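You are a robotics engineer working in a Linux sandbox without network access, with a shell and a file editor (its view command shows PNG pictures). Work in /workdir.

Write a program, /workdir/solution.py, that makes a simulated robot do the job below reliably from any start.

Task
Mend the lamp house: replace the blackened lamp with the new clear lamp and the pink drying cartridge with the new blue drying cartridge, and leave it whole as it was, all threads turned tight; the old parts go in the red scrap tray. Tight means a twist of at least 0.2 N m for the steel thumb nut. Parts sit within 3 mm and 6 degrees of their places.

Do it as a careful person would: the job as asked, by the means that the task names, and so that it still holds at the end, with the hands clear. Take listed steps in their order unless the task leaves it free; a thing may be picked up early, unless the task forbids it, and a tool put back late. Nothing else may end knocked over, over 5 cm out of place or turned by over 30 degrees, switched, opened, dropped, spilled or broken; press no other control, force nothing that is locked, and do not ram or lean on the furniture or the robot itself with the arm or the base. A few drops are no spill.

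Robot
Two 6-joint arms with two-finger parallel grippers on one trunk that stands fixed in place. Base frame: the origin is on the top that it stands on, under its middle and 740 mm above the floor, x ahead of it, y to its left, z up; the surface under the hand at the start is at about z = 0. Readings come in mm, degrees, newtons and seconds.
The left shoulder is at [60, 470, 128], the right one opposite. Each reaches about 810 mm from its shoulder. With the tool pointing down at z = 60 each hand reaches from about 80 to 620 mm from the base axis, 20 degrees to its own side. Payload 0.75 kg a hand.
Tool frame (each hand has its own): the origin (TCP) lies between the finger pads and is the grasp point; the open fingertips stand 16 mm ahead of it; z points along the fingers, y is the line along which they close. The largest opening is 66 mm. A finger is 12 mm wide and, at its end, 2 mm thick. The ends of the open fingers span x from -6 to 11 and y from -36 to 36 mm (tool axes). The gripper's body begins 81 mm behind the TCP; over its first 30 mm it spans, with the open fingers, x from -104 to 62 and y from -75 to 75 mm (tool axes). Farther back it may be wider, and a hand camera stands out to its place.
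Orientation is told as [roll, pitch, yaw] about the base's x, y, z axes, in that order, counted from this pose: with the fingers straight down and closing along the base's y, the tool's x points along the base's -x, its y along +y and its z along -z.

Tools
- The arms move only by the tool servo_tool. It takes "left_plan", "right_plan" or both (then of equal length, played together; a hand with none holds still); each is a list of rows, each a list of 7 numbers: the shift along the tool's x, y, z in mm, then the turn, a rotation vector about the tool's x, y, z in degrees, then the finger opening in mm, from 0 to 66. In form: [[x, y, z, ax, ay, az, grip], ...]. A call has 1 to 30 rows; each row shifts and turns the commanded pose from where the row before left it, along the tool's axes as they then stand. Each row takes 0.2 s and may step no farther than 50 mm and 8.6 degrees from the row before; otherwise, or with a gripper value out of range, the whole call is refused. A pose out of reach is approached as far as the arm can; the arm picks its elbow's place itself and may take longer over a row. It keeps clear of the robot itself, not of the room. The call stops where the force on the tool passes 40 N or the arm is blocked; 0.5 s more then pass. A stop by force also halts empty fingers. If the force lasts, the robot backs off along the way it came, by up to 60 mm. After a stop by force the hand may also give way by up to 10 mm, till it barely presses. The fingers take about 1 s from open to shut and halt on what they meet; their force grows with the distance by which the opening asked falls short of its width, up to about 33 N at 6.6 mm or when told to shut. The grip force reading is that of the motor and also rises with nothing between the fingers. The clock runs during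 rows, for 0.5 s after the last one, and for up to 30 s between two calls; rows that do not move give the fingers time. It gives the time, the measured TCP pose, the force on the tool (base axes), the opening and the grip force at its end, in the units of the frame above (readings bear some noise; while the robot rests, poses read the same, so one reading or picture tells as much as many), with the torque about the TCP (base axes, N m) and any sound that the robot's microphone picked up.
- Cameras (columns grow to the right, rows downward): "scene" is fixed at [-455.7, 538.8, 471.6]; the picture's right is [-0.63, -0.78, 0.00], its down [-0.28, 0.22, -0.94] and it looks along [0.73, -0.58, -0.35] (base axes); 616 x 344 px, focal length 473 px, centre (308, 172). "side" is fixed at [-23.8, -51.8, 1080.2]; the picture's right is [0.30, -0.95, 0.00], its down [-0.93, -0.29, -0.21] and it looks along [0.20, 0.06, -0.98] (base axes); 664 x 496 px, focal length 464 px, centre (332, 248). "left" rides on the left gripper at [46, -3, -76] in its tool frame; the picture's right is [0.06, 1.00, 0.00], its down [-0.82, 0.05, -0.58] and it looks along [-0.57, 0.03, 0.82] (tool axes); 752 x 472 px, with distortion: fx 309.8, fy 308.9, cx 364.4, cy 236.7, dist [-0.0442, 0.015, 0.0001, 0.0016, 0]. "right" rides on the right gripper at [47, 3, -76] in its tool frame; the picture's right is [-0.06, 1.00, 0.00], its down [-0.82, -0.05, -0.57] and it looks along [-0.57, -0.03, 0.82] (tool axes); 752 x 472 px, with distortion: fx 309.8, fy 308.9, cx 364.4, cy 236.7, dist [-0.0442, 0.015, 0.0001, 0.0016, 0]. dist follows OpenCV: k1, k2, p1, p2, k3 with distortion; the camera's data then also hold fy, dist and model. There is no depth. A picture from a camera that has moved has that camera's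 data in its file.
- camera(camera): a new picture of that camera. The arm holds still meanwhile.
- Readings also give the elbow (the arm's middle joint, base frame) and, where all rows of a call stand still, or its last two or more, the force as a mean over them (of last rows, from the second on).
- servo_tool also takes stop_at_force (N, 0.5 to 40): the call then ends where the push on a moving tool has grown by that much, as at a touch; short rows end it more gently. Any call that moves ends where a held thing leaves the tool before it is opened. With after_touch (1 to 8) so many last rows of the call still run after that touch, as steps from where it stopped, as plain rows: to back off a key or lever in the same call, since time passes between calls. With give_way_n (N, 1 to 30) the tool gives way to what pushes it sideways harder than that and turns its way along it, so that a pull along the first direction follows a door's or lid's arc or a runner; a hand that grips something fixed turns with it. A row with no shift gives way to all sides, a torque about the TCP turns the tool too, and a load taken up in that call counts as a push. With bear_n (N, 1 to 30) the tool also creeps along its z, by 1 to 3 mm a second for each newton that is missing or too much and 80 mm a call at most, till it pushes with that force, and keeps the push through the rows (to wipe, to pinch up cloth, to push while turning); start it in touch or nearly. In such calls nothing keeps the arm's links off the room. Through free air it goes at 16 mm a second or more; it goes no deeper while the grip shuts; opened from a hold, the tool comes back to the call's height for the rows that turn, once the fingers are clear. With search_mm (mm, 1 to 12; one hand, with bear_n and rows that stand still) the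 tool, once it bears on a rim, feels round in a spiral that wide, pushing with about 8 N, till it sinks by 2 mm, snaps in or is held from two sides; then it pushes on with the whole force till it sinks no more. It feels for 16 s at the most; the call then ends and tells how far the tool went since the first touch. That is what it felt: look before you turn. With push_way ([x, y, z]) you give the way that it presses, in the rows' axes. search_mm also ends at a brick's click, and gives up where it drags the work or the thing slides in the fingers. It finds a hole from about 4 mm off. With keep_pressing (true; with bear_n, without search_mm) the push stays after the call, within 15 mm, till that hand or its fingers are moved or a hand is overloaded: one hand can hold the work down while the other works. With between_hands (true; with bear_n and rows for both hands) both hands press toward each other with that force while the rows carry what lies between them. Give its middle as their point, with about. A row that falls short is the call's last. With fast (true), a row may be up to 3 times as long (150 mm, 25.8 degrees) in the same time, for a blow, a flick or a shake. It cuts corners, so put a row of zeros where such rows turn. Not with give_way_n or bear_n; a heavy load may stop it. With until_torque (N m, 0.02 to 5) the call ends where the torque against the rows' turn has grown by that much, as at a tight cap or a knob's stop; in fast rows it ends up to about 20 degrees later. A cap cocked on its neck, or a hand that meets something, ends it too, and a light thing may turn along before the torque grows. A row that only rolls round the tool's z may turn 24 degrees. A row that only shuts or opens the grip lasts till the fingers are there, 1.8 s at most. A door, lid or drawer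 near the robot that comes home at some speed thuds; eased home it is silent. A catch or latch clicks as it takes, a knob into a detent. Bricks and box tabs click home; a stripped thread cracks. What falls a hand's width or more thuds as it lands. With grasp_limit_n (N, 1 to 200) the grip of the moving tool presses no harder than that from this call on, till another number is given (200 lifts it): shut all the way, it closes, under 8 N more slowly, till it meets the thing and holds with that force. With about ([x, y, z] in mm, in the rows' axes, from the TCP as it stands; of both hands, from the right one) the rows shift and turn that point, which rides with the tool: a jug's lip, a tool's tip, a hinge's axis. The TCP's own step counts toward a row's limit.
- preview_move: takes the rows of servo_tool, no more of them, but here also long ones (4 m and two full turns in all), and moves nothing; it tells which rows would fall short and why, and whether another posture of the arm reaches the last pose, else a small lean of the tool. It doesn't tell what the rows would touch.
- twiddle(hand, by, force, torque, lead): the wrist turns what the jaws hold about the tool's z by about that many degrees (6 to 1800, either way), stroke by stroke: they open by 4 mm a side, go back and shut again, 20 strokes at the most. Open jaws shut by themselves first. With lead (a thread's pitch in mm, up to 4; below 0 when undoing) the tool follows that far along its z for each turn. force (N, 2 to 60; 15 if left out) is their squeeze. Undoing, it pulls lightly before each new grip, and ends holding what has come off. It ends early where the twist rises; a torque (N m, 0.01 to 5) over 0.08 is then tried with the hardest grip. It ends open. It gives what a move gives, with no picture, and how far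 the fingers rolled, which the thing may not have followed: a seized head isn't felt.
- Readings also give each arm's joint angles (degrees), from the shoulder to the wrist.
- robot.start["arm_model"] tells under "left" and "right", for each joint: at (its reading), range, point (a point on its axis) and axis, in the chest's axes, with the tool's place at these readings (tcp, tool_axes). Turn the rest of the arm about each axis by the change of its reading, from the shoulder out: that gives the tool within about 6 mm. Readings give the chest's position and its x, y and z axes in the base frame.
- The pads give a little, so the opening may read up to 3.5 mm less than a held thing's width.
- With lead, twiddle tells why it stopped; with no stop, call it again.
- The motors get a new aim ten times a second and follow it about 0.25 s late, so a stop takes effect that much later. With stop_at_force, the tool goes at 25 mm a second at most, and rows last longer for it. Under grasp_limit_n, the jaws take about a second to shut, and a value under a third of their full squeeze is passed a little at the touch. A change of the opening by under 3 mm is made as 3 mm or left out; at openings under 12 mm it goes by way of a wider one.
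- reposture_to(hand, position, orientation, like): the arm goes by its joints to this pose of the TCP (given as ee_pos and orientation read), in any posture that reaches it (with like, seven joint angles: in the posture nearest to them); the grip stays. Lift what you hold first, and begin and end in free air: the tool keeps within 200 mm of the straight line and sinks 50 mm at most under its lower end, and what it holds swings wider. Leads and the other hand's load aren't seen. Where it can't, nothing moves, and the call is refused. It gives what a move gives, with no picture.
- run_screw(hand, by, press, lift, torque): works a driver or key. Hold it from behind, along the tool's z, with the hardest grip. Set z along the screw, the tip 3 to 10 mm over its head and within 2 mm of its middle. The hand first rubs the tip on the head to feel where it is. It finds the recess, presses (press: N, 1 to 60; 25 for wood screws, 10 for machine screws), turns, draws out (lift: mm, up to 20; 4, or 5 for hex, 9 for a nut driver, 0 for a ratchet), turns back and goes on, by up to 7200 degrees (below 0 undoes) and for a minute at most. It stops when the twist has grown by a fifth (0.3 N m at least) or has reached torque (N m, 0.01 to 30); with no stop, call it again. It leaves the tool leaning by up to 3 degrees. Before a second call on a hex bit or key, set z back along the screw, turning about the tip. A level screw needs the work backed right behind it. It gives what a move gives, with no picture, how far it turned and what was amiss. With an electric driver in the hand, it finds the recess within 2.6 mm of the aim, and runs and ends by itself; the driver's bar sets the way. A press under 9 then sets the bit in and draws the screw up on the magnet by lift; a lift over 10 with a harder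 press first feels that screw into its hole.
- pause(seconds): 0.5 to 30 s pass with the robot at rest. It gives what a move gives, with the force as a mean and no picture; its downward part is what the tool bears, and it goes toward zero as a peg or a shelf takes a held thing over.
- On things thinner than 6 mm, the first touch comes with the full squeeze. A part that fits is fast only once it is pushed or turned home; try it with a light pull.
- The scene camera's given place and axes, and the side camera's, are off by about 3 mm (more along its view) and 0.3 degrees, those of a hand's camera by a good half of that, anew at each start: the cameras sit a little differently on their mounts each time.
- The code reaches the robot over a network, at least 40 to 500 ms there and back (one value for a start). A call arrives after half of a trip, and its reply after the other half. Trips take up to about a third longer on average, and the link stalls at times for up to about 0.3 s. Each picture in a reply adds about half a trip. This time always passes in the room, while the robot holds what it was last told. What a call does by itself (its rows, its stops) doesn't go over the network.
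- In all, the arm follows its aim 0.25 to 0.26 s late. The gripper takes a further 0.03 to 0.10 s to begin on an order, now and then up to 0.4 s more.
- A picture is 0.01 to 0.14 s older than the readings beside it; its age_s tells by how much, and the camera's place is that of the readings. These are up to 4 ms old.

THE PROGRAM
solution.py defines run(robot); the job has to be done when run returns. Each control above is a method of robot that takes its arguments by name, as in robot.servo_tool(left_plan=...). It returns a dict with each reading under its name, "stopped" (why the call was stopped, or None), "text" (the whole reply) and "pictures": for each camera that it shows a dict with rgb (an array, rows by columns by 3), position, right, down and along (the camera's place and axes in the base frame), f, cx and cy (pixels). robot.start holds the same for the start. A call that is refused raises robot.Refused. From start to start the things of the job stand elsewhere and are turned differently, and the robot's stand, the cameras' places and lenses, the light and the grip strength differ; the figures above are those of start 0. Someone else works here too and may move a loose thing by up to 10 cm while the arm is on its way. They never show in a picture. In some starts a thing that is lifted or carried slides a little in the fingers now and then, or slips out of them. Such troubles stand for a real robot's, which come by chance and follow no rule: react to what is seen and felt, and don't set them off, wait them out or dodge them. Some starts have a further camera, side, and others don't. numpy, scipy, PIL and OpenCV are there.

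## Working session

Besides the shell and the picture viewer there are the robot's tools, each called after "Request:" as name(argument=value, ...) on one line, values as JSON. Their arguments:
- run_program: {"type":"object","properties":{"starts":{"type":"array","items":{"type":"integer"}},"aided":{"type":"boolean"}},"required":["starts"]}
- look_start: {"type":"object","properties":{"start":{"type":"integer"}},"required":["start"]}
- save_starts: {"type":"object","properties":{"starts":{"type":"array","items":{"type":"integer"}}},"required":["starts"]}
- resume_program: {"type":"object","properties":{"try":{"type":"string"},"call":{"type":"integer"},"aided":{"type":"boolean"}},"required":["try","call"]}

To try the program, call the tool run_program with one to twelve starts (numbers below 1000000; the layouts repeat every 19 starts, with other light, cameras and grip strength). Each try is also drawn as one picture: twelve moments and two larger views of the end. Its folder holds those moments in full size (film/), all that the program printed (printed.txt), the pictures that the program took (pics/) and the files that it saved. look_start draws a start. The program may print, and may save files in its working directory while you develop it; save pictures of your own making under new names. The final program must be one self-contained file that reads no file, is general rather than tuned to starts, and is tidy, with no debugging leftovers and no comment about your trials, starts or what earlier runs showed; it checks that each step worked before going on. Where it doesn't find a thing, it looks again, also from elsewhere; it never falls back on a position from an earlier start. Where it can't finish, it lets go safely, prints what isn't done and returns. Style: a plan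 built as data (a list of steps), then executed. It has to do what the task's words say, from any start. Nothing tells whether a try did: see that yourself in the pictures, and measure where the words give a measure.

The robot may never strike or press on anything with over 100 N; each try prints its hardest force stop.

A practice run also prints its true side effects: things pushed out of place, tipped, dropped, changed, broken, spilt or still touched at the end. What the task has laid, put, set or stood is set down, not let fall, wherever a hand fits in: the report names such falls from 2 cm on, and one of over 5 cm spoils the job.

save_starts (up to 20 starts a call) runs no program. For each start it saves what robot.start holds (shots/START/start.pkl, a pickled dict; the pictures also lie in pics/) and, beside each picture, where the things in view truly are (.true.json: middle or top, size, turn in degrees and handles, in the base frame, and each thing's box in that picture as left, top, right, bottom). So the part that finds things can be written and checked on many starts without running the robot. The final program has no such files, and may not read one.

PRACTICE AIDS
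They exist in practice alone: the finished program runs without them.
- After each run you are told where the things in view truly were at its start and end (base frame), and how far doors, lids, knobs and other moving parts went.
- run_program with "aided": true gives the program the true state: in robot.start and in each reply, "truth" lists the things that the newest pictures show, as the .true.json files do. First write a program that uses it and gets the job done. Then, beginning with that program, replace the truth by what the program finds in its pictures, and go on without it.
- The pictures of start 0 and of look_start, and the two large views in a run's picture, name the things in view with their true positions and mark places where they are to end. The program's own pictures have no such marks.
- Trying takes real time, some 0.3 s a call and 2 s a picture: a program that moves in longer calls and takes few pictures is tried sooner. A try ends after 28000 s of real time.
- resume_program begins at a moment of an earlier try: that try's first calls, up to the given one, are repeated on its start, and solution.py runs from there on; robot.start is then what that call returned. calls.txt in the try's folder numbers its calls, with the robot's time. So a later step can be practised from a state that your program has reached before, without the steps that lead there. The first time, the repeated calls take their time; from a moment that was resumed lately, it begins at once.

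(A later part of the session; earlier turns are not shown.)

```bash
cd /workdir && cat src/e_room.py
```

```text
# ------------------------------------------------------------------ the room: where things are, and the ways between them

class Site:
    """A pose for a part on the table, in the tray or on the lamp house (its host), with the lift that clears it."""

    def __init__(self, local, support=None, lift=45.0, cost=0.0, floor=0.0):
        self.local, self.support, self.lift, self.cost, self.floor = local, support, lift, cost, floor
        self.T, self.host = support.T @ local if support else local, None if floor else support


class Hop:
    """One carry of a part: the arm, the grasp, and the tool's poses at the start and at the site."""

    def __init__(self, arm, grasp, start, site, end):
        self.arm, self.grasp, self.start, self.site, self.end = arm, grasp, start, site, end


class Room:
    BACK_OFF = 65.0

    def __init__(self, arms):
        self.arms, self.fixed, self.taken, self.troubles, self.slack = arms, robot_bodies(), [], [], 0.0
        self.leaflet, self.tray, self.house, self.holder = make_leaflet(), make_tray(), make_house(), make_holder()
        self.hood, self.nuts = make_hood(), [make_nut("thumb nut") for _ in STUDS]
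        self.old_lamp, self.new_lamp = make_lamp("blackened lamp", False), make_lamp("clear lamp", True)
        self.old_cartridge = make_cartridge("pink cartridge", "pink")
        self.new_cartridge = make_cartridge("blue cartridge", "blue")
        self.things = [self.leaflet, self.tray, self.house, self.holder, self.new_cartridge, self.new_lamp,
                       self.hood, *self.nuts, self.old_lamp, self.old_cartridge]
        for thing, seat in zip(self.things[6:], (HOOD_SEAT, *NUT_SEATS, LAMP_SEAT, CARTRIDGE_SEAT)):
            thing.put(seat, self.house)

    def carried_by(self, host):
        return [thing for thing in self.things if thing.host is host]

    def whole(self, thing):
        """The shape of a thing together with what sits on it."""
        return sum((part.shape.moved(part.local[:3, 3]) for part in self.carried_by(thing)), thing.shape)

    def bodies(self, without=(), held=False):
        return self.fixed + [(thing.shape, thing.T) for thing in self.things if thing.known and thing not in without
                             and thing.host not in without and (held or not isinstance(thing.host, Arm))]

    def distance(self, points, without=()):
        return np.min([shape.distance(carry(inv(T), points)) for shape, T in self.bodies(without)], 0)

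    # ---- seeing

    def prepare(self, views, thing):
        """Tell the views what may stand in front of a thing."""
        for view in views:
            links = [body for arm in self.arms if np.linalg.norm(arm.T[:3, 3] - view.eye) > 150 for body in arm.bodies()]
            view.blockers = self.bodies([thing], True) + links

    def patches(self, thing):
        return bare_house() if thing is self.house and self.hood.host is not thing else thing.patches

    def search(self, thing, views, near=None, within=np.inf, way=None, but=()):
        """Look for a thing by its colours: anywhere on the table or near a place, resting in any way or a given one."""
        def allowed(xy):
            ok = (np.abs(xy - (150, 0)) < (620, 490)).all(1)
            ok &= self.distance(np.c_[xy, np.full(len(xy), 12.0)], [thing]) > (60 if thing is self.leaflet else 0.8 * thing.high[1] - 6)
            for wrong in but:
                ok &= np.linalg.norm(xy - wrong, axis=1) > max(22, thing.high[0] / 3)
            return ok if near is None else ok & (np.linalg.norm(xy - near[:2], axis=1) < within)

        self.prepare(views, thing)
        found = {i: patches.search(views, thing.cell, thing.yaws, allowed)
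                 for i, patches in enumerate(self.patches(thing)) if way in (None, i)}
        way = max(found, key=lambda i: found[i][1] + 0.2 * (i == thing.usual))
        place, evidence = found[way]
        log("search", thing.name, way, place, evidence)
        if evidence < 0.42:
            return False
        before, thing.floor = thing.place, TRAY_FLOOR * (thing is not self.tray and self.in_tray(place))
        thing.put(flat(*place, thing.floor) @ thing.rests[way])
        thing.face_like(before)
        if not isinstance(thing, Part):
            sigma = (8, 6, 3, 0.05, 2, 3) if thing is self.leaflet else (8, 8, 0.1, 0.05, 0.05, 4)
            fit = fit_shape(views, self.whole(thing), thing.T, sigma)
            thing.put(fit.T if fit.share > 0.45 else thing.T)
        return True

    def find(self, thing, views):
        """Search on till the edges bear out a place. Each view is fitted by itself, as its own pose is in doubt."""
        found, tried, shape = [(0.5, None)], [], self.whole(thing)
        while len(tried) < 4 and max(share for share, _ in found) < 0.8 - 0.2 * isinstance(thing, Part):
            if not self.search(thing, views, but=tried):
                break
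            way, place = thing.resting()
            tried.append(place[:2])
            sigma = np.abs(np.array([(8, 8, 3), (1.5, 1.5, 5)]) @ thing.rests[way][:3, :3]).ravel()
            for T in (thing.T, thing.T @ HALF_TURN) if thing is self.holder else (thing.T,):
                fits = [best_fit(view, shape, T, sigma, [T]) for view in views]
                shown = sum(len(shape.edges(view, fit.T)[0]) for view, fit in zip(views, fits))
                found.append((sum(fit.count for fit in fits) / (shown + 20), T))
                log("find", thing.name, place, found[-1][0], shown)
        thing.put(max(found, key=lambda entry: entry[0])[1])

    def perches(self, thing, view):
        """The likeliest poses, by its colours, of a thing that has fallen on the lamp house or the holder."""
        levels = [(self.house, 30), (self.house, 96 if self.hood.host is self.house else 43), (self.holder, 19)]
        rests, found = thing.rests, []
        if thing is self.hood:
            levels[-1] = self.house, 0
            rests = [Hood.tipped(*angles) for angles in product(range(-120, 121, 30), (-25, 0, 25))]
        self.prepare([view], thing)
        for (support, height), rest in product(levels, rests):
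            if support.known and view.shows(view.project(support.middle)):
                rest, back = shifted(rest, Z * height), inv(support.T)
                place, evidence = thing.spots.resting(rest).search([view], thing.cell, thing.yaws, lambda xy: (
                    np.abs(xy @ back[:2, :2].T + back[:2, 3]) < support.high[:2] + thing.high[0]).all(1))
                if evidence > 0.35:
                    found.append((evidence, flat(*place) @ rest))
        return [T for _, T in sorted(found, key=lambda entry: -entry[0])[:12]]

    def in_tray(self, place):
        return self.tray.known and bool((np.abs(carry(inv(self.tray.T), np.r_[place[:2], 0])[:2]) < (82, 52)).all())

    def evidence(self, thing, views):
        """How strongly each of the views bears out that a thing is still in its place."""
        self.prepare(views, thing)
        way, place = thing.resting()
        places = place + np.array([(x, y, 0) for x, y in product((-4, 0, 4), repeat=2)])
        return np.array([self.patches(thing)[way].evidence(view, places, True).max() for view in views])

    def refit(self, thing, view, reach=14, doubt=(5, 5, 2, 0.7, 0.7, 4), share=0.45, count=14):
        """Measure a free thing's pose by its edges in a hand's picture; tells the share of them that it found."""
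        self.prepare([view], thing)
        way, place = thing.resting()
        fits = []
        for other in (way,) if thing not in self.nuts or way == 1 else (0, 2) if thing.fallen else (0,):
            rest, doubts = thing.rests[other], np.reshape(doubt, (2, 3))
            guess = flat(*place, thing.floor) @ rest
            if thing.perched:
                guess, doubts = thing.T @ inv(thing.rests[way]) @ rest, np.outer((1, 2), np.ones(3)) * doubts.max(1)[:, None]
            fit = seek_shape(view, self.whole(thing), guess, np.abs(doubts @ rest[:3, :3]).ravel(), reach, level=True)
            log("refit", thing.name, fit, guess)
            fits.append((fit.share + 0.04 * (other != thing.usual) + 0.03 * (other == way), fit))
        fit = max(fits, key=lambda entry: entry[0])[1]
        if fit.share < share or fit.count < count:
            return 0.0
        thing.local = fit.T
        return fit.share

    def refind(self, thing, view, near, within, fallen=False):
        """Find a thing afresh in a hand's picture: of the likely places and ways of resting, the one its edges bear out."""
        def rate(reach, doubt):
            thing.face_like(before)
            share = self.refit(thing, view, reach, (doubt, doubt, 2, 0.7, 0.7, 9), thing.sure, 35)
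            apart = thing is self.hood or self.distance(thing.middle[None], [thing])[0] > 4
            found.append((share * apart - 0.05 * thing.perched, thing.local, thing.floor, thing.perched))

        def sure(margin):
            return max(entry[0] for entry in found) > thing.sure + margin

        found, tried, before = [(0.0, thing.local, thing.floor, thing.perched)], [], thing.place
        if thing.known and not thing.perched:
            rate(100, 35)
        while len(tried) < 8 and not sure(0.08):
            spots = []
            for way in range(len(thing.rests)):
                if self.search(thing, [view], near, within, way, tried):
                    spots.append(thing.middle[:2])
                    rate(24, 7)
            if not spots:
                break
            tried += spots
        if fallen and not sure(0.2):
            for T in self.perches(thing, view):
                thing.put(T, perched=True)
                thing.floor = 0.0
                rate(24, 7)
        share, thing.local, thing.floor, thing.perched = max(found, key=lambda entry: entry[0])
        return share

    def refit_round(self, thing, view):
        """Measure the neighbours of a thing too, so that the gaps between them are right."""
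        for other in self.things[1:]:
            if other is not thing and other.host is None and other.known:
                if other.shape.distance(carry(inv(other.T), carry(thing.T, thing.hull))).min() < 60:
                    self.refit(other, view, 20, share=0.62, count=50)

    # ---- moving clear of things

    def spaces(self, arm, poses, width, load=None, without=()):
        """For each pose of the tool: the posture, the degrees to the joints' limits, and the free space
        round the fingers with their load and round the rest of the arm."""
        q, elbow, wrist, room = arm.reach(poses)
        spheres = hand_spheres(width)
        fingers = spheres[:, 3] < 10
        if load is not None:
            spheres = np.vstack([spheres, np.c_[carry(load.local, load.hull), np.zeros(len(load.hull))]])
            fingers = np.r_[fingers, np.ones(len(spheres) - len(fingers), bool)]
        ok = room > -4
        T, t = np.reshape(poses, (-1, 4, 4))[ok], np.linspace(0.15, 1, 6)[:, None]
        points = np.concatenate([spheres[:, :3] @ T[:, :3, :3].transpose(0, 2, 1) + T[:, None, :3, 3],
                                 wrist[ok, None] + t * (elbow - wrist)[ok, None]], 1)
        radii, fingers = np.r_[spheres[:, 3], np.full(6, 55.0)], np.r_[fingers, np.zeros(6, bool)]
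        low = points[..., 2] - radii
        space = np.minimum(self.distance(points, without) - radii, np.where(fingers & (low > -0.5), low + 10, low))
        free = np.full((len(q), 2), -99.0)
        free[ok] = np.c_[space[:, fingers].min(1), space[:, ~fingers].min(1)]
        return q, room, free

    def clearance(self, *arguments, **options):
        q, room, free = self.spaces(*arguments, **options)
        return q, room, free.min(1)

    def route(self, arm, goal):
        """Postures that lead the arm and its load to a pose, clear of all that is known."""
        load = next(iter(self.carried_by(arm)), None)
        width = max(arm.width, arm.grip)

        def steps(a, b):
            far, angle = gap(arm.kin.forward(np.r_[a[:5], 0]), arm.kin.forward(np.r_[b[:5], 0]))
            n = int(max(1.15 * far / 28, (1.1 * angle + abs(a[5] - b[5])) / 7.5, np.abs(a - b)[:5].max() / 7)) + 1
            return list(np.linspace(a, b, n + 1)[1:])

        def free(postures):
            _, room, space = self.spaces(arm, [arm.kin.forward(q) for q in postures], width, load)
            return np.where(room[:, None] > -3, space, -99)

        def clear(a, b):
            path = steps(a, b)
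            tool = np.array([arm.kin.forward(q)[:3, 3] for q in path])[:, None]
            need = np.minimum(*(np.minimum(space - 1 + margin / 96 * np.linalg.norm(tool - T[:3, 3], axis=2), margin)
                                for space, T in zip(ends, (arm.T, goal))))
            return (free(path) > need).all()

        def straightened(corners):
            if len(corners) < 2:
                return []
            onward = next(i for i in range(len(corners) - 1, 0, -1) if i == 1 or clear(corners[0], corners[i]))
            return steps(corners[0], corners[onward]) + straightened(corners[onward:])

        start, end, tucked = arm.posture, arm.kin.angles(goal), arm.kin.angles(arm.home)
        ends, random = np.maximum(free([start, end]), -5), np.random.default_rng(len(self.troubles))
        trees = [[start]], [[end]]
        for tried in range(1200):
            margin = np.array([(24, 24), (24, 8), (14, 4), (4, 4)][tried // 300])
            own, other = trees[tried % 2], trees[1 - tried % 2]
            branch = own[int(len(own) * random.uniform() ** 2) * (tried > 40)]
            if tried % 300:
                aim = np.r_[branch[-1][0], tucked[1:5], branch[-1][5]] if tried > 40 and tried % 4 < 2 else other[0][0]
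                q = branch[-1] + random.uniform(0, 0.6) * (aim - branch[-1]) * random.integers(0, 2, 6).clip(tried % 3 > 0)
                via = arm.kin.angles(shifted(arm.kin.forward(q), random.normal((0, 0, 90), 45, 3) * min(0.25 + tried / 80, random.uniform(0.2, 1.6))))
                if (free([via]) < 0.6 * margin).any() or not clear(branch[-1], via):
                    continue
                own.append(branch := branch + [via])
            for partner in other[:1] + sorted(other[1:], key=lambda chain: np.abs(chain[-1] - branch[-1]).sum())[:2]:
                if clear(branch[-1], partner[-1]):
                    corners = branch + partner[::-1]
                    log("route", arm.side, tried, ends.ravel()) if tried > 100 else 0
                    return straightened(corners[::-1] if tried % 2 else corners)
        raise Hitch(f"no free way for the {arm.side} arm")

    def vantages(self, arm, target, distance):
        """Free poses from which the hand's camera has a place in view, and their postures."""
        outward = heading(target - arm.kin.shoulder)
        tilts = [np.zeros(3)] + [turn(Z * (outward + way)) @ Y * -tilt for way, tilt in
                                 ((0, 25), (0, 45), (60, 35), (-60, 35), (100, 30), (-100, 30), (180, 15))]
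        poses = np.array([pose(target, turn(tilt) @ turn(Z * (outward + yaw)) @ DOWN) @ pose((8, 0, -distance))
                          for tilt in tilts for yaw in range(-135, 136, 45)])
        q, room, free = self.clearance(arm, poses, 66)
        good = (room > 6) & (free > 28)
        return poses[good], q[good]

    # ---- where parts can be set down, and how they get there

    def is_taken(self, spot):
        """Whether something unseen was felt to be in the way there."""
        return any(np.hypot(*(spot - other)[:2]) < 45 for other in self.taken)

    def table_sites(self, part, costs, count, lying=False):
        """The best free sites on the table, which surely extends between the things that stand on it."""
        feet = [(x, y) for x in (-55, 170) for y in (-470, 470)]
        outline = np.vstack([feet] + [carry(thing.T, thing.corners)[:, :2] for thing in self.things
                                      if thing.known and thing.host is None])
        sides = ConvexHull(outline).equations
        spots = np.array([(x, y, 0.0) for x in range(-300, 640, 30) for y in range(-360, 361, 30)])
        spots = spots[[not self.in_tray(p) and not self.is_taken(p) for p in spots]]
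        way = 1 if lying else part.usual
        rests = [flat(0, 0, yaw) @ part.rests[way] for yaw in range(0, 360, 30 if way or part is self.hood else 360)]
        points = spots[:, None, None] + np.array([carry(rest, part.hull) for rest in rests])
        inside = -(points[..., :2] @ sides[:, :2].T + sides[:, 2]).max((2, 3))
        space = self.distance(points, [part]).min(2)
        total = costs(spots)[:, None] + np.clip((55 - space) / 15, 0, 3) + np.clip((60 - inside) / 40, 0, 2)
        total[(space < 20) | (inside < 0)] = np.inf
        return [Site(shifted(rests[k], spots[i]), cost=total[i, k]) for i in np.argsort(total.min(1))[:count]
                for k in np.flatnonzero(np.isfinite(total[i]))]

    def tray_sites(self, part):
        sites = []
        for x, y, yaw in product(range(-54, 55, 18), (-20, 0, 20), range(0, 360, 30)):
            site = Site(flat(x, y, yaw, TRAY_FLOOR) @ part.rests[1], self.tray, 50, max(36 - abs(x), 0) / 3, TRAY_FLOOR)
            axis = carry(site.T, np.outer(np.linspace(0.1, 0.9, 5), Z * part.high[2]))
            if self.distance(axis + Z * 4, [part]).min() > part.high[0] + 3 and not self.is_taken(axis[2]):
                sites.append(site)
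        return sites

    def house_site(self, part, seat):
        return Site(seat, self.house, 36.0 if part in self.nuts else 88.0)

    def own_site(self, part):
        if part.host is self.house:
            return self.house_site(part, part.local)
        return Site(part.T, lift=90.0 if part.perched or (part is self.hood and part.T[2, 2] < 0.9) else 45.0)

    def access(self, arm, part, grasp, sites):
        """For each site, the cost of holding the part there in this grasp, and the tool's pose."""
        numbers, tools = zip(*[(i, site.T @ SPUN[spin] @ grasp.T) for i, site in enumerate(sites)
                               for spin in (part.SPINS if abs(site.T[2, 2]) > 0.7 else (0,))])
        numbers, tools = np.array(numbers), np.array(tools)
        lifts = np.array([site.lift for site in sites])[numbers, None] * Z
        backs = -self.BACK_OFF * tools[:, :3, 2]
        stages = [(share * way, width) for share in (0, 1, 0.4) for way, width in ((backs, grasp.opening), (lifts, grasp.width))]
        cost, posture = np.where(tools[:, 2, 2] < -0.25, grasp.cost, np.inf), np.zeros((len(tools), 6))
        for k, (shift, width) in enumerate(stages):
            alive = np.flatnonzero(np.isfinite(cost))
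            if len(alive):
                poses = tools[alive]
                poses[:, :3, 3] += shift[alive]
                q, room, free = self.clearance(arm, poses, width, without=[part])
                posture[alive] = q if k == 0 else posture[alive]
                tight = np.clip(1 - room / 20, 0, 1) ** 2 + 2 * np.clip(1 - free / 14, 0, 1) ** 2 + np.clip(3 - free, 0, 6) / 2
                possible = (np.minimum(room, free) > -self.slack) & (np.abs(q - posture[alive]).max(1) < 60)
                cost[alive] += np.where(possible, tight * (1 if k < 2 else 0.7), np.inf)
        lens, feet = (tools @ arm.mount)[:, :3, 3], np.array([site.T[:3, 3] for site in sites])[numbers] + 12 * Z
        alive = np.isfinite(cost)
        sight = lens[alive, None] + np.linspace(0.05, 0.65, 13)[:, None] * (feet - lens)[alive, None]
        hidden = np.clip(1 - self.distance(sight, [part]).min(1) / 16, 0, 1)
        cost[alive] += 3 * hidden + 8 * hidden ** 2 * (sites[0].host is not None and part.host is not self.house)
        cost += np.abs(posture[:, 5]) / 400 + np.abs(posture[:, 3]) / 100
        best = [np.flatnonzero(numbers == i)[np.argmin(cost[numbers == i])] for i in range(len(sites))]
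        return cost[best], tools[best]

    def plan(self, part, goals, house_arm, held=None):
        """The first hop of the best way to a goal: at once, or through one or two regrasps on the table."""
        def costs(spots):
            return sum(np.linalg.norm(spots[:, :2] - p[:2], axis=1) for p in (part.middle, goals[0].T[:3, 3])) / 250

        @lru_cache(maxsize=None)
        def layer(name):
            if name == "start":
                return [self.own_site(part)]
            if name == "goal":
                return goals
            return self.table_sites(part, costs, 30 + int(25 * self.slack), name == "lying")

        @lru_cache(maxsize=None)
        def table(option, name):
            (arm, grasp), sites = option, layer(name)
            barred = not sites or (sites[0].host and (grasp.cost >= Grasp.AWKWARD or part.stands and (arm is not house_arm or grasp.T[2, 2] > -0.99)))
            if barred:
                return np.full(max(len(sites), 1), np.inf), None
            cost, tools = self.access(arm, part, grasp, sites)
            return cost + np.array([site.cost for site in sites]) / 2 + 2 * self.troubles.count((part, *option)), tools

        def after(names):
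            """For each site of the first layer, the cost of going on from there through the others."""
            if len(names) == 1:
                return 0.0
            onward = {option: (table(option, names[1])[0] + after(names[1:])).min() for option in options}
            return np.min([table(o, names[0])[0] + 5 + onward[o] for o in options if np.isfinite(onward[o])]
                          or [np.inf], 0)

        options = [(arm, grasp) for arm, grasp in product(self.arms, part.grasps) if grasp.cost < Grasp.AWKWARD]
        firsts = {held: 0.0} if held else {o: table(o, "start")[0][0] for o in product(self.arms, part.grasps)}
        firsts = {o: firsts[o] for rank, o in enumerate(sorted(firsts, key=firsts.get))
                  if np.isfinite(firsts[o]) and (o in options or rank < 6)}
        ways = [("goal",), ("table", "goal"), ("table", "table", "goal")]
        if part in self.nuts:
            ways[2:] = ("lying", "goal"), ("lying", "table", "goal")
        best, least = None, np.inf
        for names in ways:
            if least > 7 * len(names) - 3 and firsts:
                onward = after(names)
                for option, first in firsts.items():
                    cost, tools = table(option, names[0])
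                    i = int(np.argmin(cost + onward))
                    if first + (cost + onward)[i] < least:
                        least = first + (cost + onward)[i]
                        start = None if held else table(option, "start")[1][0]
                        best = Hop(*option, start, layer(names[0])[i], tools[i])
        log("plan", part.name, best, least)
        return best
```

```bash
cd /workdir && cat src/f_eyes.py
```

```text
# ------------------------------------------------------------------ finding the things and calibrating the arms

class Eyes:
    """Keeps the room's model true to the pictures."""

    ERRORS = np.array([1.5, 1.5, 1.5, 3, 3, 3, 0.4, 0.4])

    def __init__(self, robot, room):
        self.robot, self.room = robot, room
        self.cameras = [name for name in robot.start["pictures"] if name not in ("left", "right")]
        self.sightings, self.priors = [], {}

    def fixed_views(self):
        return [View(self.robot.camera(camera=name)["pictures"][name]) for name in self.cameras]

    def travel(self, arm, goal):
        """Send the other arm home and take this one to a pose."""
        for mover, T in [(other, other.home) for other in self.room.arms if other is not arm] + [(arm, goal)]:
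            if gap(mover.T, T)[0] > (1 if mover is arm else 50) or (mover is arm and gap(mover.T, T)[1] > 1):
                path = self.room.route(mover, T)
                for stretch in (path[:-3], path[-3:]) if mover is arm and len(path) > 5 else (path,):
                    mover.follow(stretch, 32)

    def wake(self):
        """Raise the hands over all that stands on the table, and let the cameras find their fingers."""
        for arm in self.room.arms:
            arm.grip = 66.0
            way = arm.home[:3, 3] - arm.T[:3, 3]
            raised = np.array([shifted(arm.T, Z * max(way[2], 1) + share * way * (1, 1, 0)) for share in np.linspace(0, 1, 21)])
            arm.go(raised[np.argmax(arm.reach(raised)[3] > 3)], 30)
            inward = -np.sign(arm.home[1, 3])
            for yaw in (0, 40, 80):
                arm.go(pose(arm.home[:3, 3], turn(Z * yaw * inward) @ DOWN), 30)
                if arm.find_fingers():
                    break

    def sight(self, arm, view, landmark, reach):
        """Note where a hand's picture shows a landmark, whatever the arm's readings say."""
        self.room.prepare([view], landmark)
        view.blockers = [] if reach > 30 else view.blockers
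        fit = seek_shape(view, self.room.whole(landmark), landmark.T, (15, 15, 15, 4, 4, 4), reach)
        log("sight", arm.side, landmark.name, fit, landmark.T)
        if fit.share < 0.55 or fit.count < 50 or gap(fit.T, landmark.T)[1] > 14:
            return False
        weight = np.linalg.cholesky(np.linalg.inv(2 * fit.doubt + np.diag(np.square([0.5] * 3 + [0.15] * 3)))).T
        self.sightings.append((arm, arm.q, landmark, inv(arm.T) @ fit.T, weight))
        self.priors.setdefault(landmark, (flat(*landmark.resting()[1]), np.array([40, 40, 6])))
        return True

    def calibrate(self):
        """Fit the errors of the joints and the places of the landmarks to all sightings."""
        arms, marks = self.room.arms, list(self.priors)

        def unpack(x):
            return (dict(zip(arms, x[:16].reshape(2, 8) * self.ERRORS)),
                    {mark: self.priors[mark][0] @ flat(*(self.priors[mark][1] * own))
                     for mark, own in zip(marks, x[16:].reshape(-1, 3))})

        def misses(x):
            errors, places = unpack(x)
            rows = [x]
            for arm, q, mark, seen, weight in self.sightings:
                off = inv(arm.kin.forward(arm.kin.bent(q, errors[arm])) @ seen) @ places[mark]
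                miss = weight @ np.r_[off[:3, 3], turn_of(off[:3, :3])]
                rows.append(miss / (1 + miss @ miss / 40) ** 0.25)
            return np.concatenate(rows)

        errors, places = unpack(least_squares(misses, np.zeros(16 + 3 * len(marks)), max_nfev=30).x)
        for arm in arms:
            arm.errors = errors[arm]
        for mark in marks:
            mark.put(places[mark])
        log("errors", errors[arms[0]], errors[arms[1]])

    def overview(self):
        """Pictures from high above with both hands, placed by what they show of the tray and the house."""
        room, shots = self.room, []
        for arm in room.arms:
            mirror = np.array([1, np.sign(arm.home[1, 3]), 1])
            poses = np.array([pose((x, y, 335) * mirror, turn(Z * yaw) @ turn(Y * tilt) @ DOWN) for x, y, yaw, tilt in
                              product(range(-90, 451, 60), range(100, 401, 60), range(0, 360, 30), (-25, -10, 5))])
            _, reach, free = room.clearance(arm, poses, 66)
            poses = poses[(reach > 8) & (free > 28)]
            lenses = poses @ arm.mount
            for target in np.array([(170, 60, 0), (400, 100, 0), (130, 230, 0), (-60, 110, 0)]) * mirror:
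                sights = np.einsum("nij,ni->nj", lenses[:, :3, :3], target - lenses[:, :3, 3])
                misses = np.linalg.norm(unit(sights) - unit((0, -0.25, 1)), axis=1) + np.linalg.norm(sights, axis=1) / 400
                self.travel(arm, poses[np.argmin(misses)])
                shots.append((arm, arm.q, self.orient(arm)))
        for arm, q, view in shots:
            view.T = arm.kin.forward(arm.kin.bent(q, arm.errors)) @ arm.mount
        return [view for _, _, view in shots]

    def orient(self, arm):
        """Take a picture with a hand that is barely calibrated, and learn from the landmarks in it."""
        room, view = self.room, arm.look()
        for mark in (room.tray, room.house):
            if mark in self.priors:
                seen = self.sight(arm, view, mark, 30 if any(sighting[0] is arm for sighting in self.sightings) else 70)
            else:
                seen = (room.search(mark, [view]) and view.shows(view.project(carry(mark.T, mark.hull))).mean() > 0.75
                        and self.sight(arm, view, mark, 12))
            if seen:
                self.calibrate()
                view.T = arm.T @ arm.mount
            elif mark not in self.priors:
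                mark.put(None)
        return view

    def survey(self):
        """Find the six things that stand on the table; a fixed camera that looks down on them anchors the landmarks."""
        room, fixed = self.room, self.fixed_views()
        self.sightings, self.priors = [], {}
        self.calibrate()
        for thing in room.things[:6]:
            thing.put(None)
        views = fixed + self.overview()
        for thing in room.things[:6]:
            if thing not in self.priors:
                room.find(thing, views)
        for thing in (room.house, room.tray):
            if not thing.known:
                raise Hitch(f"the {thing.name} is not to be seen")
        for mark in (room.tray, room.house, room.holder):
            before = mark.place
            if mark.known and any(view.T[2, 2] < -0.6 for view in fixed) and room.search(mark, fixed, mark.middle, 30):
                if gap(mark.T, before)[1] < 6:
                    self.priors[mark] = (flat(*mark.resting()[1]), np.array([4, 4, 1]))
                mark.put(before)

    def tune(self, arm):
        """Look at the nearest landmarks from the postures that tell most about the arm's errors."""
        room = self.room
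        marks = sorted((m for m in (room.house, room.holder, room.tray) if m.known),
                       key=lambda m: np.linalg.norm(m.middle - arm.kin.shoulder) - 150 * (m is room.house) + 60 * (m is room.tray))
        choices = []
        for mark in marks[:2]:
            for T, q in zip(*room.vantages(arm, mark.T[:3, 3] + Z * 0.6 * mark.high[2], 135)):
                back = inv(mark.T)
                offs = [back @ arm.kin.forward(arm.kin.bent(q, 0.1 * e)) @ inv(T) @ mark.T for e in np.diag(self.ERRORS)]
                slopes = np.array([np.r_[off[:3, 3], 2 * turn_of(off[:3, :3])] for off in offs]) * 10
                choices.append((mark, T, q, slopes @ slopes.T))
        known, seen = np.eye(8), 0
        for _ in range(9):
            if seen == 5 or not choices:
                break
            gains = [np.linalg.slogdet(known + gain)[1] - np.abs(q - arm.posture).max() / 250
                     + 6 * (seen == 0) * (mark is marks[0]) + 30 * (seen == 0) * -T[2, 2] for mark, T, q, gain in choices]
            mark, T, _, gain = choices.pop(int(np.argmax(gains)))
            self.travel(arm, T)
            view = arm.look()
            if self.sight(arm, view, mark, (60, 35, 22)[min(seen, 2)]):
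                self.calibrate()
                known, seen = known + gain, seen + 1
        if seen < 3:
            raise Hitch(f"the {arm.side} hand does not see its landmarks")

    def refresh(self):
        """Check with the fixed cameras that the larger things are still where they were."""
        room, views = self.room, self.fixed_views()
        for thing in room.things:
            if thing.host is None and thing.known and not thing.perched and not isinstance(thing, Part):
                evidence = room.evidence(thing, views)
                if evidence.max() < 0.2 and evidence.min() < -0.15:
                    log("moved", thing.name, evidence)
                    room.search(thing, views, thing.middle, 140, thing.resting()[0])

    def look_at(self, target, distance):
        """A picture of a place, from as straight above as the nearest hand gets; None if no hand gets there."""
        room = self.room
        for arm in sorted(room.arms, key=lambda a: np.linalg.norm(a.kin.shoulder - target)):
            poses, postures = room.vantages(arm, target, distance)
            if len(poses) and room.hood.host is not arm:
                arm.grip = arm.grip if room.carried_by(arm) else 66.0
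                self.travel(arm, poses[np.argmin(np.abs(postures - arm.posture).max(1) + 500 * poses[:, 2, 2])])
                return arm, arm.look()
        return None, None

    def hunt(self, thing):
        """Find a thing that is not where it was: with the fixed cameras, then with the hands from many places."""
        room, views = self.room, self.fixed_views()
        near, before = thing.place[:3, 3] * (1, 1, 0), (thing.local, thing.floor, thing.perched)
        targets = [np.array([x, y, 0.0]) for x, y in product((-120, 110, 300, 480), (-260, -90, 90, 260))]
        targets = [near] + sorted(targets, key=lambda p: np.linalg.norm(p - near))
        if room.search(thing, views, near, 250):
            targets.insert(int(np.linalg.norm(thing.middle - near) > 130), thing.middle * (1, 1, 0))
        thing.local, thing.floor, thing.perched = before
        for rank, target in enumerate(targets):
            _, view = self.look_at(target, 190)
            if view and room.refind(thing, view, target, 240, thing.fallen and rank < 5):
                return
        if not thing.known:
            raise Hitch(f"the {thing.name} is not to be seen")

    def check(self, arm, thing, reach=14, view=None, **options):
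        """Measure a thing's pose with the hand's camera. If it has moved or gone, the step starts over."""
        view = view or arm.look()
        before = thing.T
        if not (self.room.refit(thing, view, reach, **options) or self.room.refind(thing, view, thing.middle, 140)):
            thing.doubted = not isinstance(thing, Part)
            if not thing.doubted:
                thing.lose()
            raise Hitch(f"the {thing.name} is not where it was")
        far, angle = gap(before, thing.T)
        if far > 22 or angle > 22:
            raise Hitch(f"the {thing.name} has moved")
        return view

    def in_hand(self, arm, part):
        """Measure how a part sits between the fingers."""
        if arm.width < part.grasp.width - 7:
            raise Hitch(f"the {part.name} has slipped out")
        view = arm.look()
        sigma = np.abs(np.array([(3.5, 0.4, 3.5), (0.6, 3.5, 0.6)]) @ part.local[:3, :3]).ravel()

        def slid(ways):
            return [arm.T @ pose((x, 0, 12 + z), turn(Y * angle)) @ pose(-12 * Z) @ part.local for x, z, angle in ways]

        fit = best_fit(view, part.shape, part.T, sigma, slid(
            [(0, 0, 0), (0, 5, 0), (0, 10, 0), (4, 3, 0), (-4, 3, 0), (0, 0, 8), (0, 0, -8)]))
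        log("in hand", part.name, fit, part.T)
        if fit.share < (0.75 if part is self.room.hood else 0.43):
            fits = [fit, seek_shape(view, part.shape, part.T, 3 * sigma, 45)]
            fits += [best_fit(view, part.shape, T, sigma, [T]) for T in slid(product([0], (0, 5), range(-90, 91, 12)))]
            fit = max(fits, key=lambda f: f.share * (f.count > 25) - 0.1 * (f is not fits[0]))
            log("in hand again", part.name, fit, part.T)
        if fit.share > 0.43:
            part.put(inv(arm.T) @ fit.T, arm)
        return view
```

```bash
cd /workdir && sed -n 1,290p src/g_job.py
```

```text
# ------------------------------------------------------------------ the job

class Mender:
    TRIES = 8

    def __init__(self, robot):
        self.arms = [Arm(robot, side) for side in ("left", "right")]
        self.room = Room(self.arms)
        self.eyes = Eyes(robot, self.room)
        self.hand, self.origin, self.last, self.bumped, self.clicks = None, None, None, False, 0

    def steps(self):
        room, eyes = self.room, self.eyes
        nuts = list(zip(room.nuts, NUT_SEATS))
        return [("raise the hands", eyes.wake),
                ("find the things", eyes.survey),
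                *[(f"calibrate the {arm.side} arm", eyes.tune, arm) for arm in self.arms],
                ("bring the lamp house within reach", self.fetch_house),
                *[("take off a thumb nut", self.set_aside, nut) for nut, _ in nuts],
                ("take off the hood", self.set_aside, room.hood),
                ("tell the lamp from the cartridge", self.inspect),
                ("put the blackened lamp in the tray", self.scrap, room.old_lamp),
                ("fit the clear lamp", self.fit, room.new_lamp, LAMP_SEAT),
                ("put the pink cartridge in the tray", self.scrap, room.old_cartridge),
                ("fit the blue cartridge", self.fit, room.new_cartridge, CARTRIDGE_SEAT),
                ("put on the hood", self.fit, room.hood, HOOD_SEAT),
                *[("put on and tighten a thumb nut", self.fit, nut, seat) for nut, seat in nuts],
                ("put the lamp house back", self.return_house),
                ("take the hands clear", self.clear)]

    # ---- steps

    def fetch_house(self):
        """Choose the hand for the nuts, and slide the lamp house the least way that lets it reach both from above."""
        room, house = self.room, self.room.house
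        arm = self.hand = min(self.arms, key=lambda a: np.linalg.norm(a.kin.shoulder - house.middle)
                              - 0.2 * np.linalg.norm(a.kin.shoulder - room.tray.middle))
        if self.origin is None:
            self.origin = self.last = house.T

        def in_reach(shift, spare):
            tops = [carry(house.T @ seat, Z * 64) + shift for seat in NUT_SEATS]
            return arm.reach([arm.spun(pose(top + spare * unit((top - arm.kin.shoulder) * (1, 1, 0)), DOWN), 0)
                              for top in tops])[3].min() > 0

        for _ in range(3):
            if in_reach(0, 0):
                return
            shifts = sorted(product(range(-120, 121, 12), range(-120, 121, 12), [0]), key=np.linalg.norm)
            shift = next((s for s in shifts if in_reach(s, 16) and room.distance(
                carry(house.T, house.hull) + np.linspace(0.3, 1, 4)[:, None, None] * s, [house]).min() > 8), None)
            if shift is None:
                break
            self.slide_house(shifted(house.T, shift))
        raise Hitch("the thumb nuts are out of reach")

    def return_house(self):
        """Undo the way that the hands have moved the lamp house, if it is worth it."""
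        house = self.room.house
        for allowed in ((28, 12), (32, 20), (38, 25)):
            self.track()
            if np.less(gap(house.T, self.origin), allowed).all():
                return
            self.slide_house(self.origin)
        raise Hitch("the lamp house is not back in its place")

    def set_aside(self, part):
        room = self.room
        side = np.sign(self.hand.home[1, 3])

        def costs(spots):
            crowding = sum(np.clip(1 - np.linalg.norm(spots - thing.middle, axis=1) / 260, 0, 1) * weight
                           for thing, weight in ((room.new_lamp, 12), (room.new_cartridge, 12), (room.house, 6)) if thing.known)
            reach = np.linalg.norm(spots - self.hand.kin.shoulder, axis=1)
            return (np.linalg.norm(spots - room.house.middle, axis=1) / 60 + crowding + np.clip((reach - 480) / 20, 0, 9)
                    + np.clip((270 - reach) / 20, 0, 9) + np.clip((160 - side * spots[:, 1]) / 60, 0, 5))

        kept = [site.T[:3, 3] for site in room.table_sites(room.hood, costs, 1)[:1] if part is not room.hood]
        self.bring(part, lambda: room.table_sites(
            part, lambda spots: costs(spots) + sum(9 * (np.linalg.norm(spots - p, axis=1) < 130) for p in kept), 60),
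            lambda: part.host is None and not part.perched and part.T[2, 2] > 0.9
            and room.distance(carry(part.T, part.hull), [part]).min() > 10)

    def inspect(self):
        """The closed house looks the same from both ends; the open one tells which end is which."""
        room, arm, house = self.room, self.hand, self.room.house
        poses, postures = room.vantages(arm, house.T[:3, 3] + Z * 45, 125)
        self.eyes.travel(arm, poses[np.argmin(np.abs(postures - arm.posture).max(1) + 1000 * poses[:, 2, 2])])
        view = arm.look()
        room.prepare([view], house)
        fits = [seek_shape(view, room.whole(house), T, (5, 5, 2, 0.7, 0.7, 3), 14, True) for T in (house.T, house.T @ HALF_TURN)]
        pink = [view.classes["pink"][tuple(np.round(view.project(carry(fit.T @ CARTRIDGE_SEAT, Z * 48))).astype(int)[::-1])]
                for fit in fits]
        scores = [fit.share + 0.2 * p for fit, p in zip(fits, pink)]
        log("inspect", *fits, pink)
        if max(scores) < 0.5 or abs(scores[0] - scores[1]) < 0.08:
            raise Hitch("the inside of the lamp house is not clear to see")
        house.put(fits[int(np.argmax(scores))].T)
        if scores[1] > scores[0]:
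            room.hood.put(room.hood.T @ HALF_TURN)
            self.origin, self.last = self.origin @ HALF_TURN, self.last @ HALF_TURN

    def scrap(self, part):
        self.bring(part, lambda: self.room.tray_sites(part), lambda: part.floor > 0)

    def fit(self, part, seat):
        self.bring(part, lambda: [self.room.house_site(part, seat)], lambda: part.host is self.room.house)
        if part in self.room.nuts:
            self.tighten(part)
        elif part is not self.room.hood:
            self.press_home(part)

    def clear(self):
        self.eyes.travel(self.arms[0], self.arms[0].home)

    # ---- sliding the lamp house

    def track(self):
        """When someone else has moved the lamp house, the place where it belongs moves with it."""
        now = self.room.house.T
        if max(gap(self.last, now)) > 22 and not self.bumped:
            self.origin = now @ inv(self.last) @ self.origin
        self.last, self.bumped = now, False

    def slide_house(self, goal):
        """Drag the lamp house by its handle. It yields only lengthwise, so it goes sideways or round in tacks."""
        room, arm, house = self.room, self.hand, self.room.house
        costs = [room.access(arm, house, grasp, [Site(house.T), Site(goal)])[0].sum() for grasp in house.grasps]
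        if np.isinf(min(costs)):
            raise Hitch("the handle of the lamp house is out of reach")
        grasp = house.grasp = house.grasps[int(np.argmin(costs))]
        arm.grip = grasp.opening
        self.approach(arm, house, lambda: house.T @ grasp.T, room.BACK_OFF)
        self.close_in(arm, house, lambda: house.T @ grasp.T)
        self.grip(arm, house)
        held = inv(arm.T) @ house.T
        along, across, _ = carry(inv(house.T), goal[:3, 3])
        detour = abs(across) + 2 * gap(house.T, goal)[1]
        pairs = int(detour / 20) + 1
        tack = max(detour - abs(along) / 2, 0) / pairs * np.sign(along)
        stops = [between(house.T, goal, t) @ pose(X * tack * (i % 2)) for i, t in enumerate(np.linspace(0, 1, 2 * pairs + 1))]
        for before, stop in zip(stops, stops[1:]):
            arm.push(stop @ inv(held), 8 * unit(stop[:3, 3] - before[:3, 3]) + 4 * Z, held[:3, 3], 3)
            log("slid", stop[:3, 3], (arm.T @ held)[:3, 3], arm)
        arm.push(arm.T, 0 * Z)
        house.put(arm.T @ held)
        house.put(flat(*house.resting()[1]))
        self.let_go(arm, grasp.opening)
        try:
            self.eyes.check(arm, house, 30)
        finally:
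            self.last = house.T

    # ---- carrying

    def bring(self, part, goals, arrived):
        """Carry a part to one of the goals, with regrasps on the table where they are needed."""
        room, eyes = self.room, self.eyes
        for _ in range(6):
            if not part.known or not (part.host or part.grasp):
                eyes.hunt(part)
            if arrived():
                return
            eyes.refresh()
            held = (part.host, part.grasp) if isinstance(part.host, Arm) else None
            sites = goals()
            for room.slack in (0.0, 1.0, 2.0):
                hop = room.plan(part, sites, self.hand, held) if sites else None
                if hop:
                    break
            else:
                thing = room.house if held or part.host else part
                arm, view = eyes.look_at(thing.middle, 150)
                if view:
                    room.refit_round(thing, eyes.check(arm, thing, 30, view))
                raise Hitch(f"there is no way to carry the {part.name} there")
            room.troubles.append((part, hop.arm, hop.grasp))
            if not held:
                self.pick(hop.arm, part, hop.grasp, hop.start)
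            self.place(hop.arm, part, hop.site, hop.end @ inv(hop.grasp.T))
            room.troubles.pop()
        raise Hitch(f"the {part.name} does not get there")

    def pick(self, arm, part, grasp, tool):
        room, eyes = self.room, self.eyes
        seated = part.host is room.house
        screwed = seated and part in room.nuts
        watched = room.house if seated else part
        hold = inv(part.T) @ (self.over_nut(part.T, self.sweep(part.T)[1]) if screwed else tool)
        lift = room.own_site(part).lift
        arm.grip, part.grasp = grasp.opening, grasp
        self.approach(arm, part, lambda: part.T @ hold, 40 if part in room.nuts else room.BACK_OFF)
        if screwed:
            held = self.unscrew(part)
        else:
            self.close_in(arm, watched, lambda: part.T @ hold)
            held = self.grip(arm, part)
        start = pose(np.r_[arm.T[:2, 3], (part.T @ hold)[2, 3]], arm.T[:3, :3])
        seat, part.floor = part.local, 0.0
        part.put(held, arm)
        if seated and not part.stands and not self.pull(arm, part):
            arm.push(arm.T, 0 * Z)
            part.put(seat, room.house)
            self.let_go(arm, grasp.opening)
            raise Hitch(f"the {part.name} does not come out")
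        arm.go(shifted(start, Z * lift), 12)
        eyes.in_hand(arm, part)

    def approach(self, arm, part, goal, back):
        """Come up to a part along the fingers, with two looks on the way."""
        watched = part.host or part
        self.eyes.travel(arm, goal() @ pose(-back * Z))
        self.room.refit_round(watched, self.eyes.check(arm, watched, 26))
        _, room, free = self.room.clearance(arm, [goal() @ pose(-Z * d) for d in (0, 12, 24)], arm.grip, without=[part])
        log("approach", room.min(), free.min())
        if room.min() < -3 or free.min() < -2.5:
            raise Hitch(f"there is no room to take the {part.name} this way")
        for distance, within in ((back, 3), (12 + back / 2, 3), (24, 1.5)):
            arm.settle(goal() @ pose(-distance * Z), within, height=within + 2.5, tries=3)
        self.eyes.check(arm, watched)

    def close_in(self, arm, watched, goal, within=1.2, point=(0, 0, 0)):
        """Go to a pose that depends on a thing's place, and look again until the two agree."""
        doubt = (2.5, 2.5, 1.5, 0.7, 0.7, 2)
        self.track()
        for _ in range(3):
            arm.settle(goal(), 0.7 * within, point, 1.2, pace=8)
            if self.room.carried_by(arm):
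                self.room.refit(watched, arm.look(), 8, doubt, count=60)
            else:
                self.eyes.check(arm, watched, 10, doubt=doubt, share=0.32 if isinstance(watched, Part) else 0.45)
            miss = carry(goal(), point) - carry(arm.T, point)
            log("miss", miss)
            if np.hypot(*miss[:2]) < within and abs(miss[2]) < 2:
                break

    def work(self, arm, end, forces, point, done=lambda: False, step=3.2):
        """Move straight up or down toward a pose, with the next force whenever the hand gets no further."""
        way, forces = Z * np.sign(end[2, 3] - arm.T[2, 3]), list(forces)

        def left():
            return (carry(end, point) - carry(arm.T, point)) @ way

        while forces and left() > 1 and not done():
            before = left()
            arm.push(shifted(end, -way * max(before - step, 0)), way * forces[0], point)
            log("work", forces[0], left(), arm)
            if arm.stopped:
                break
            if before - left() < 1.1:
                forces.pop(0)
        return left()

    def pull(self, arm, part):
        """Draw a part out of its socket. A tight one is twisted to and fro, as a hard pull would lift the lamp house."""
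        start, foot, point = arm.T, part.T[:3, 3], part.local[:3, 3]
        self.work(arm, shifted(start, Z * 15), (5, 9), point)
        for stroke in range(18):
            if part.T[2, 3] - foot[2] > 13:
                arm.go(shifted(start, Z * 30), 5, free=False)
            rise = part.T[2, 3] - foot[2]
            if rise > 20 or arm.stopped:
                break
            twisted = pose(foot + Z * (rise + 2), turn(Z * 8 * (-1) ** stroke)) @ pose(-foot) @ start
            arm.push(twisted, Z * (9 + 3 * (stroke // 3)), point, 2)
            log("twist", stroke, part.T[:3, 3] - foot, arm)
        return part.T[2, 3] - foot[2] > 20

    def grip(self, arm, part):
        """Shut the fingers on a part, and tell the pose that it takes between them."""
        grasp = part.grasp
        seen, meant, height = inv(arm.T) @ part.T, inv(grasp.T), carry(grasp.T, Z * 10)[2]
        arm.jaws(0)
        log("grip", part.name, arm.width)
        if not grasp.width - 4.5 < arm.width < grasp.width + 4:
            self.let_go(arm, grasp.opening)
            if part.host and seek_shape(arm.look(), part.shape, part.T, (3, 3, 3, 1, 1, 1), 14).share < 0.4:
                part.lose()
            raise Hitch(f"the fingers missed the {part.name}")
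        axis = unit(seen[:3, 2] * (1, 0, 1) + meant[:3, 2] * Y)
        return pose(carry(seen, Z * height) * (1, 0, 1) - axis * height, swing(meant[:3, 2], axis) @ meant[:3, :3])

    def let_go(self, arm, opening, back=Room.BACK_OFF):
        """Open the fingers and draw them back; a small lift comes first, so that their tips do not drag."""
        arm.jaws(opening)
        clear = shifted(arm.T, 3 * Z)
        arm.go(clear, 5, free=False)
        arm.go(clear @ pose((0, 0, -back)), 10)
```

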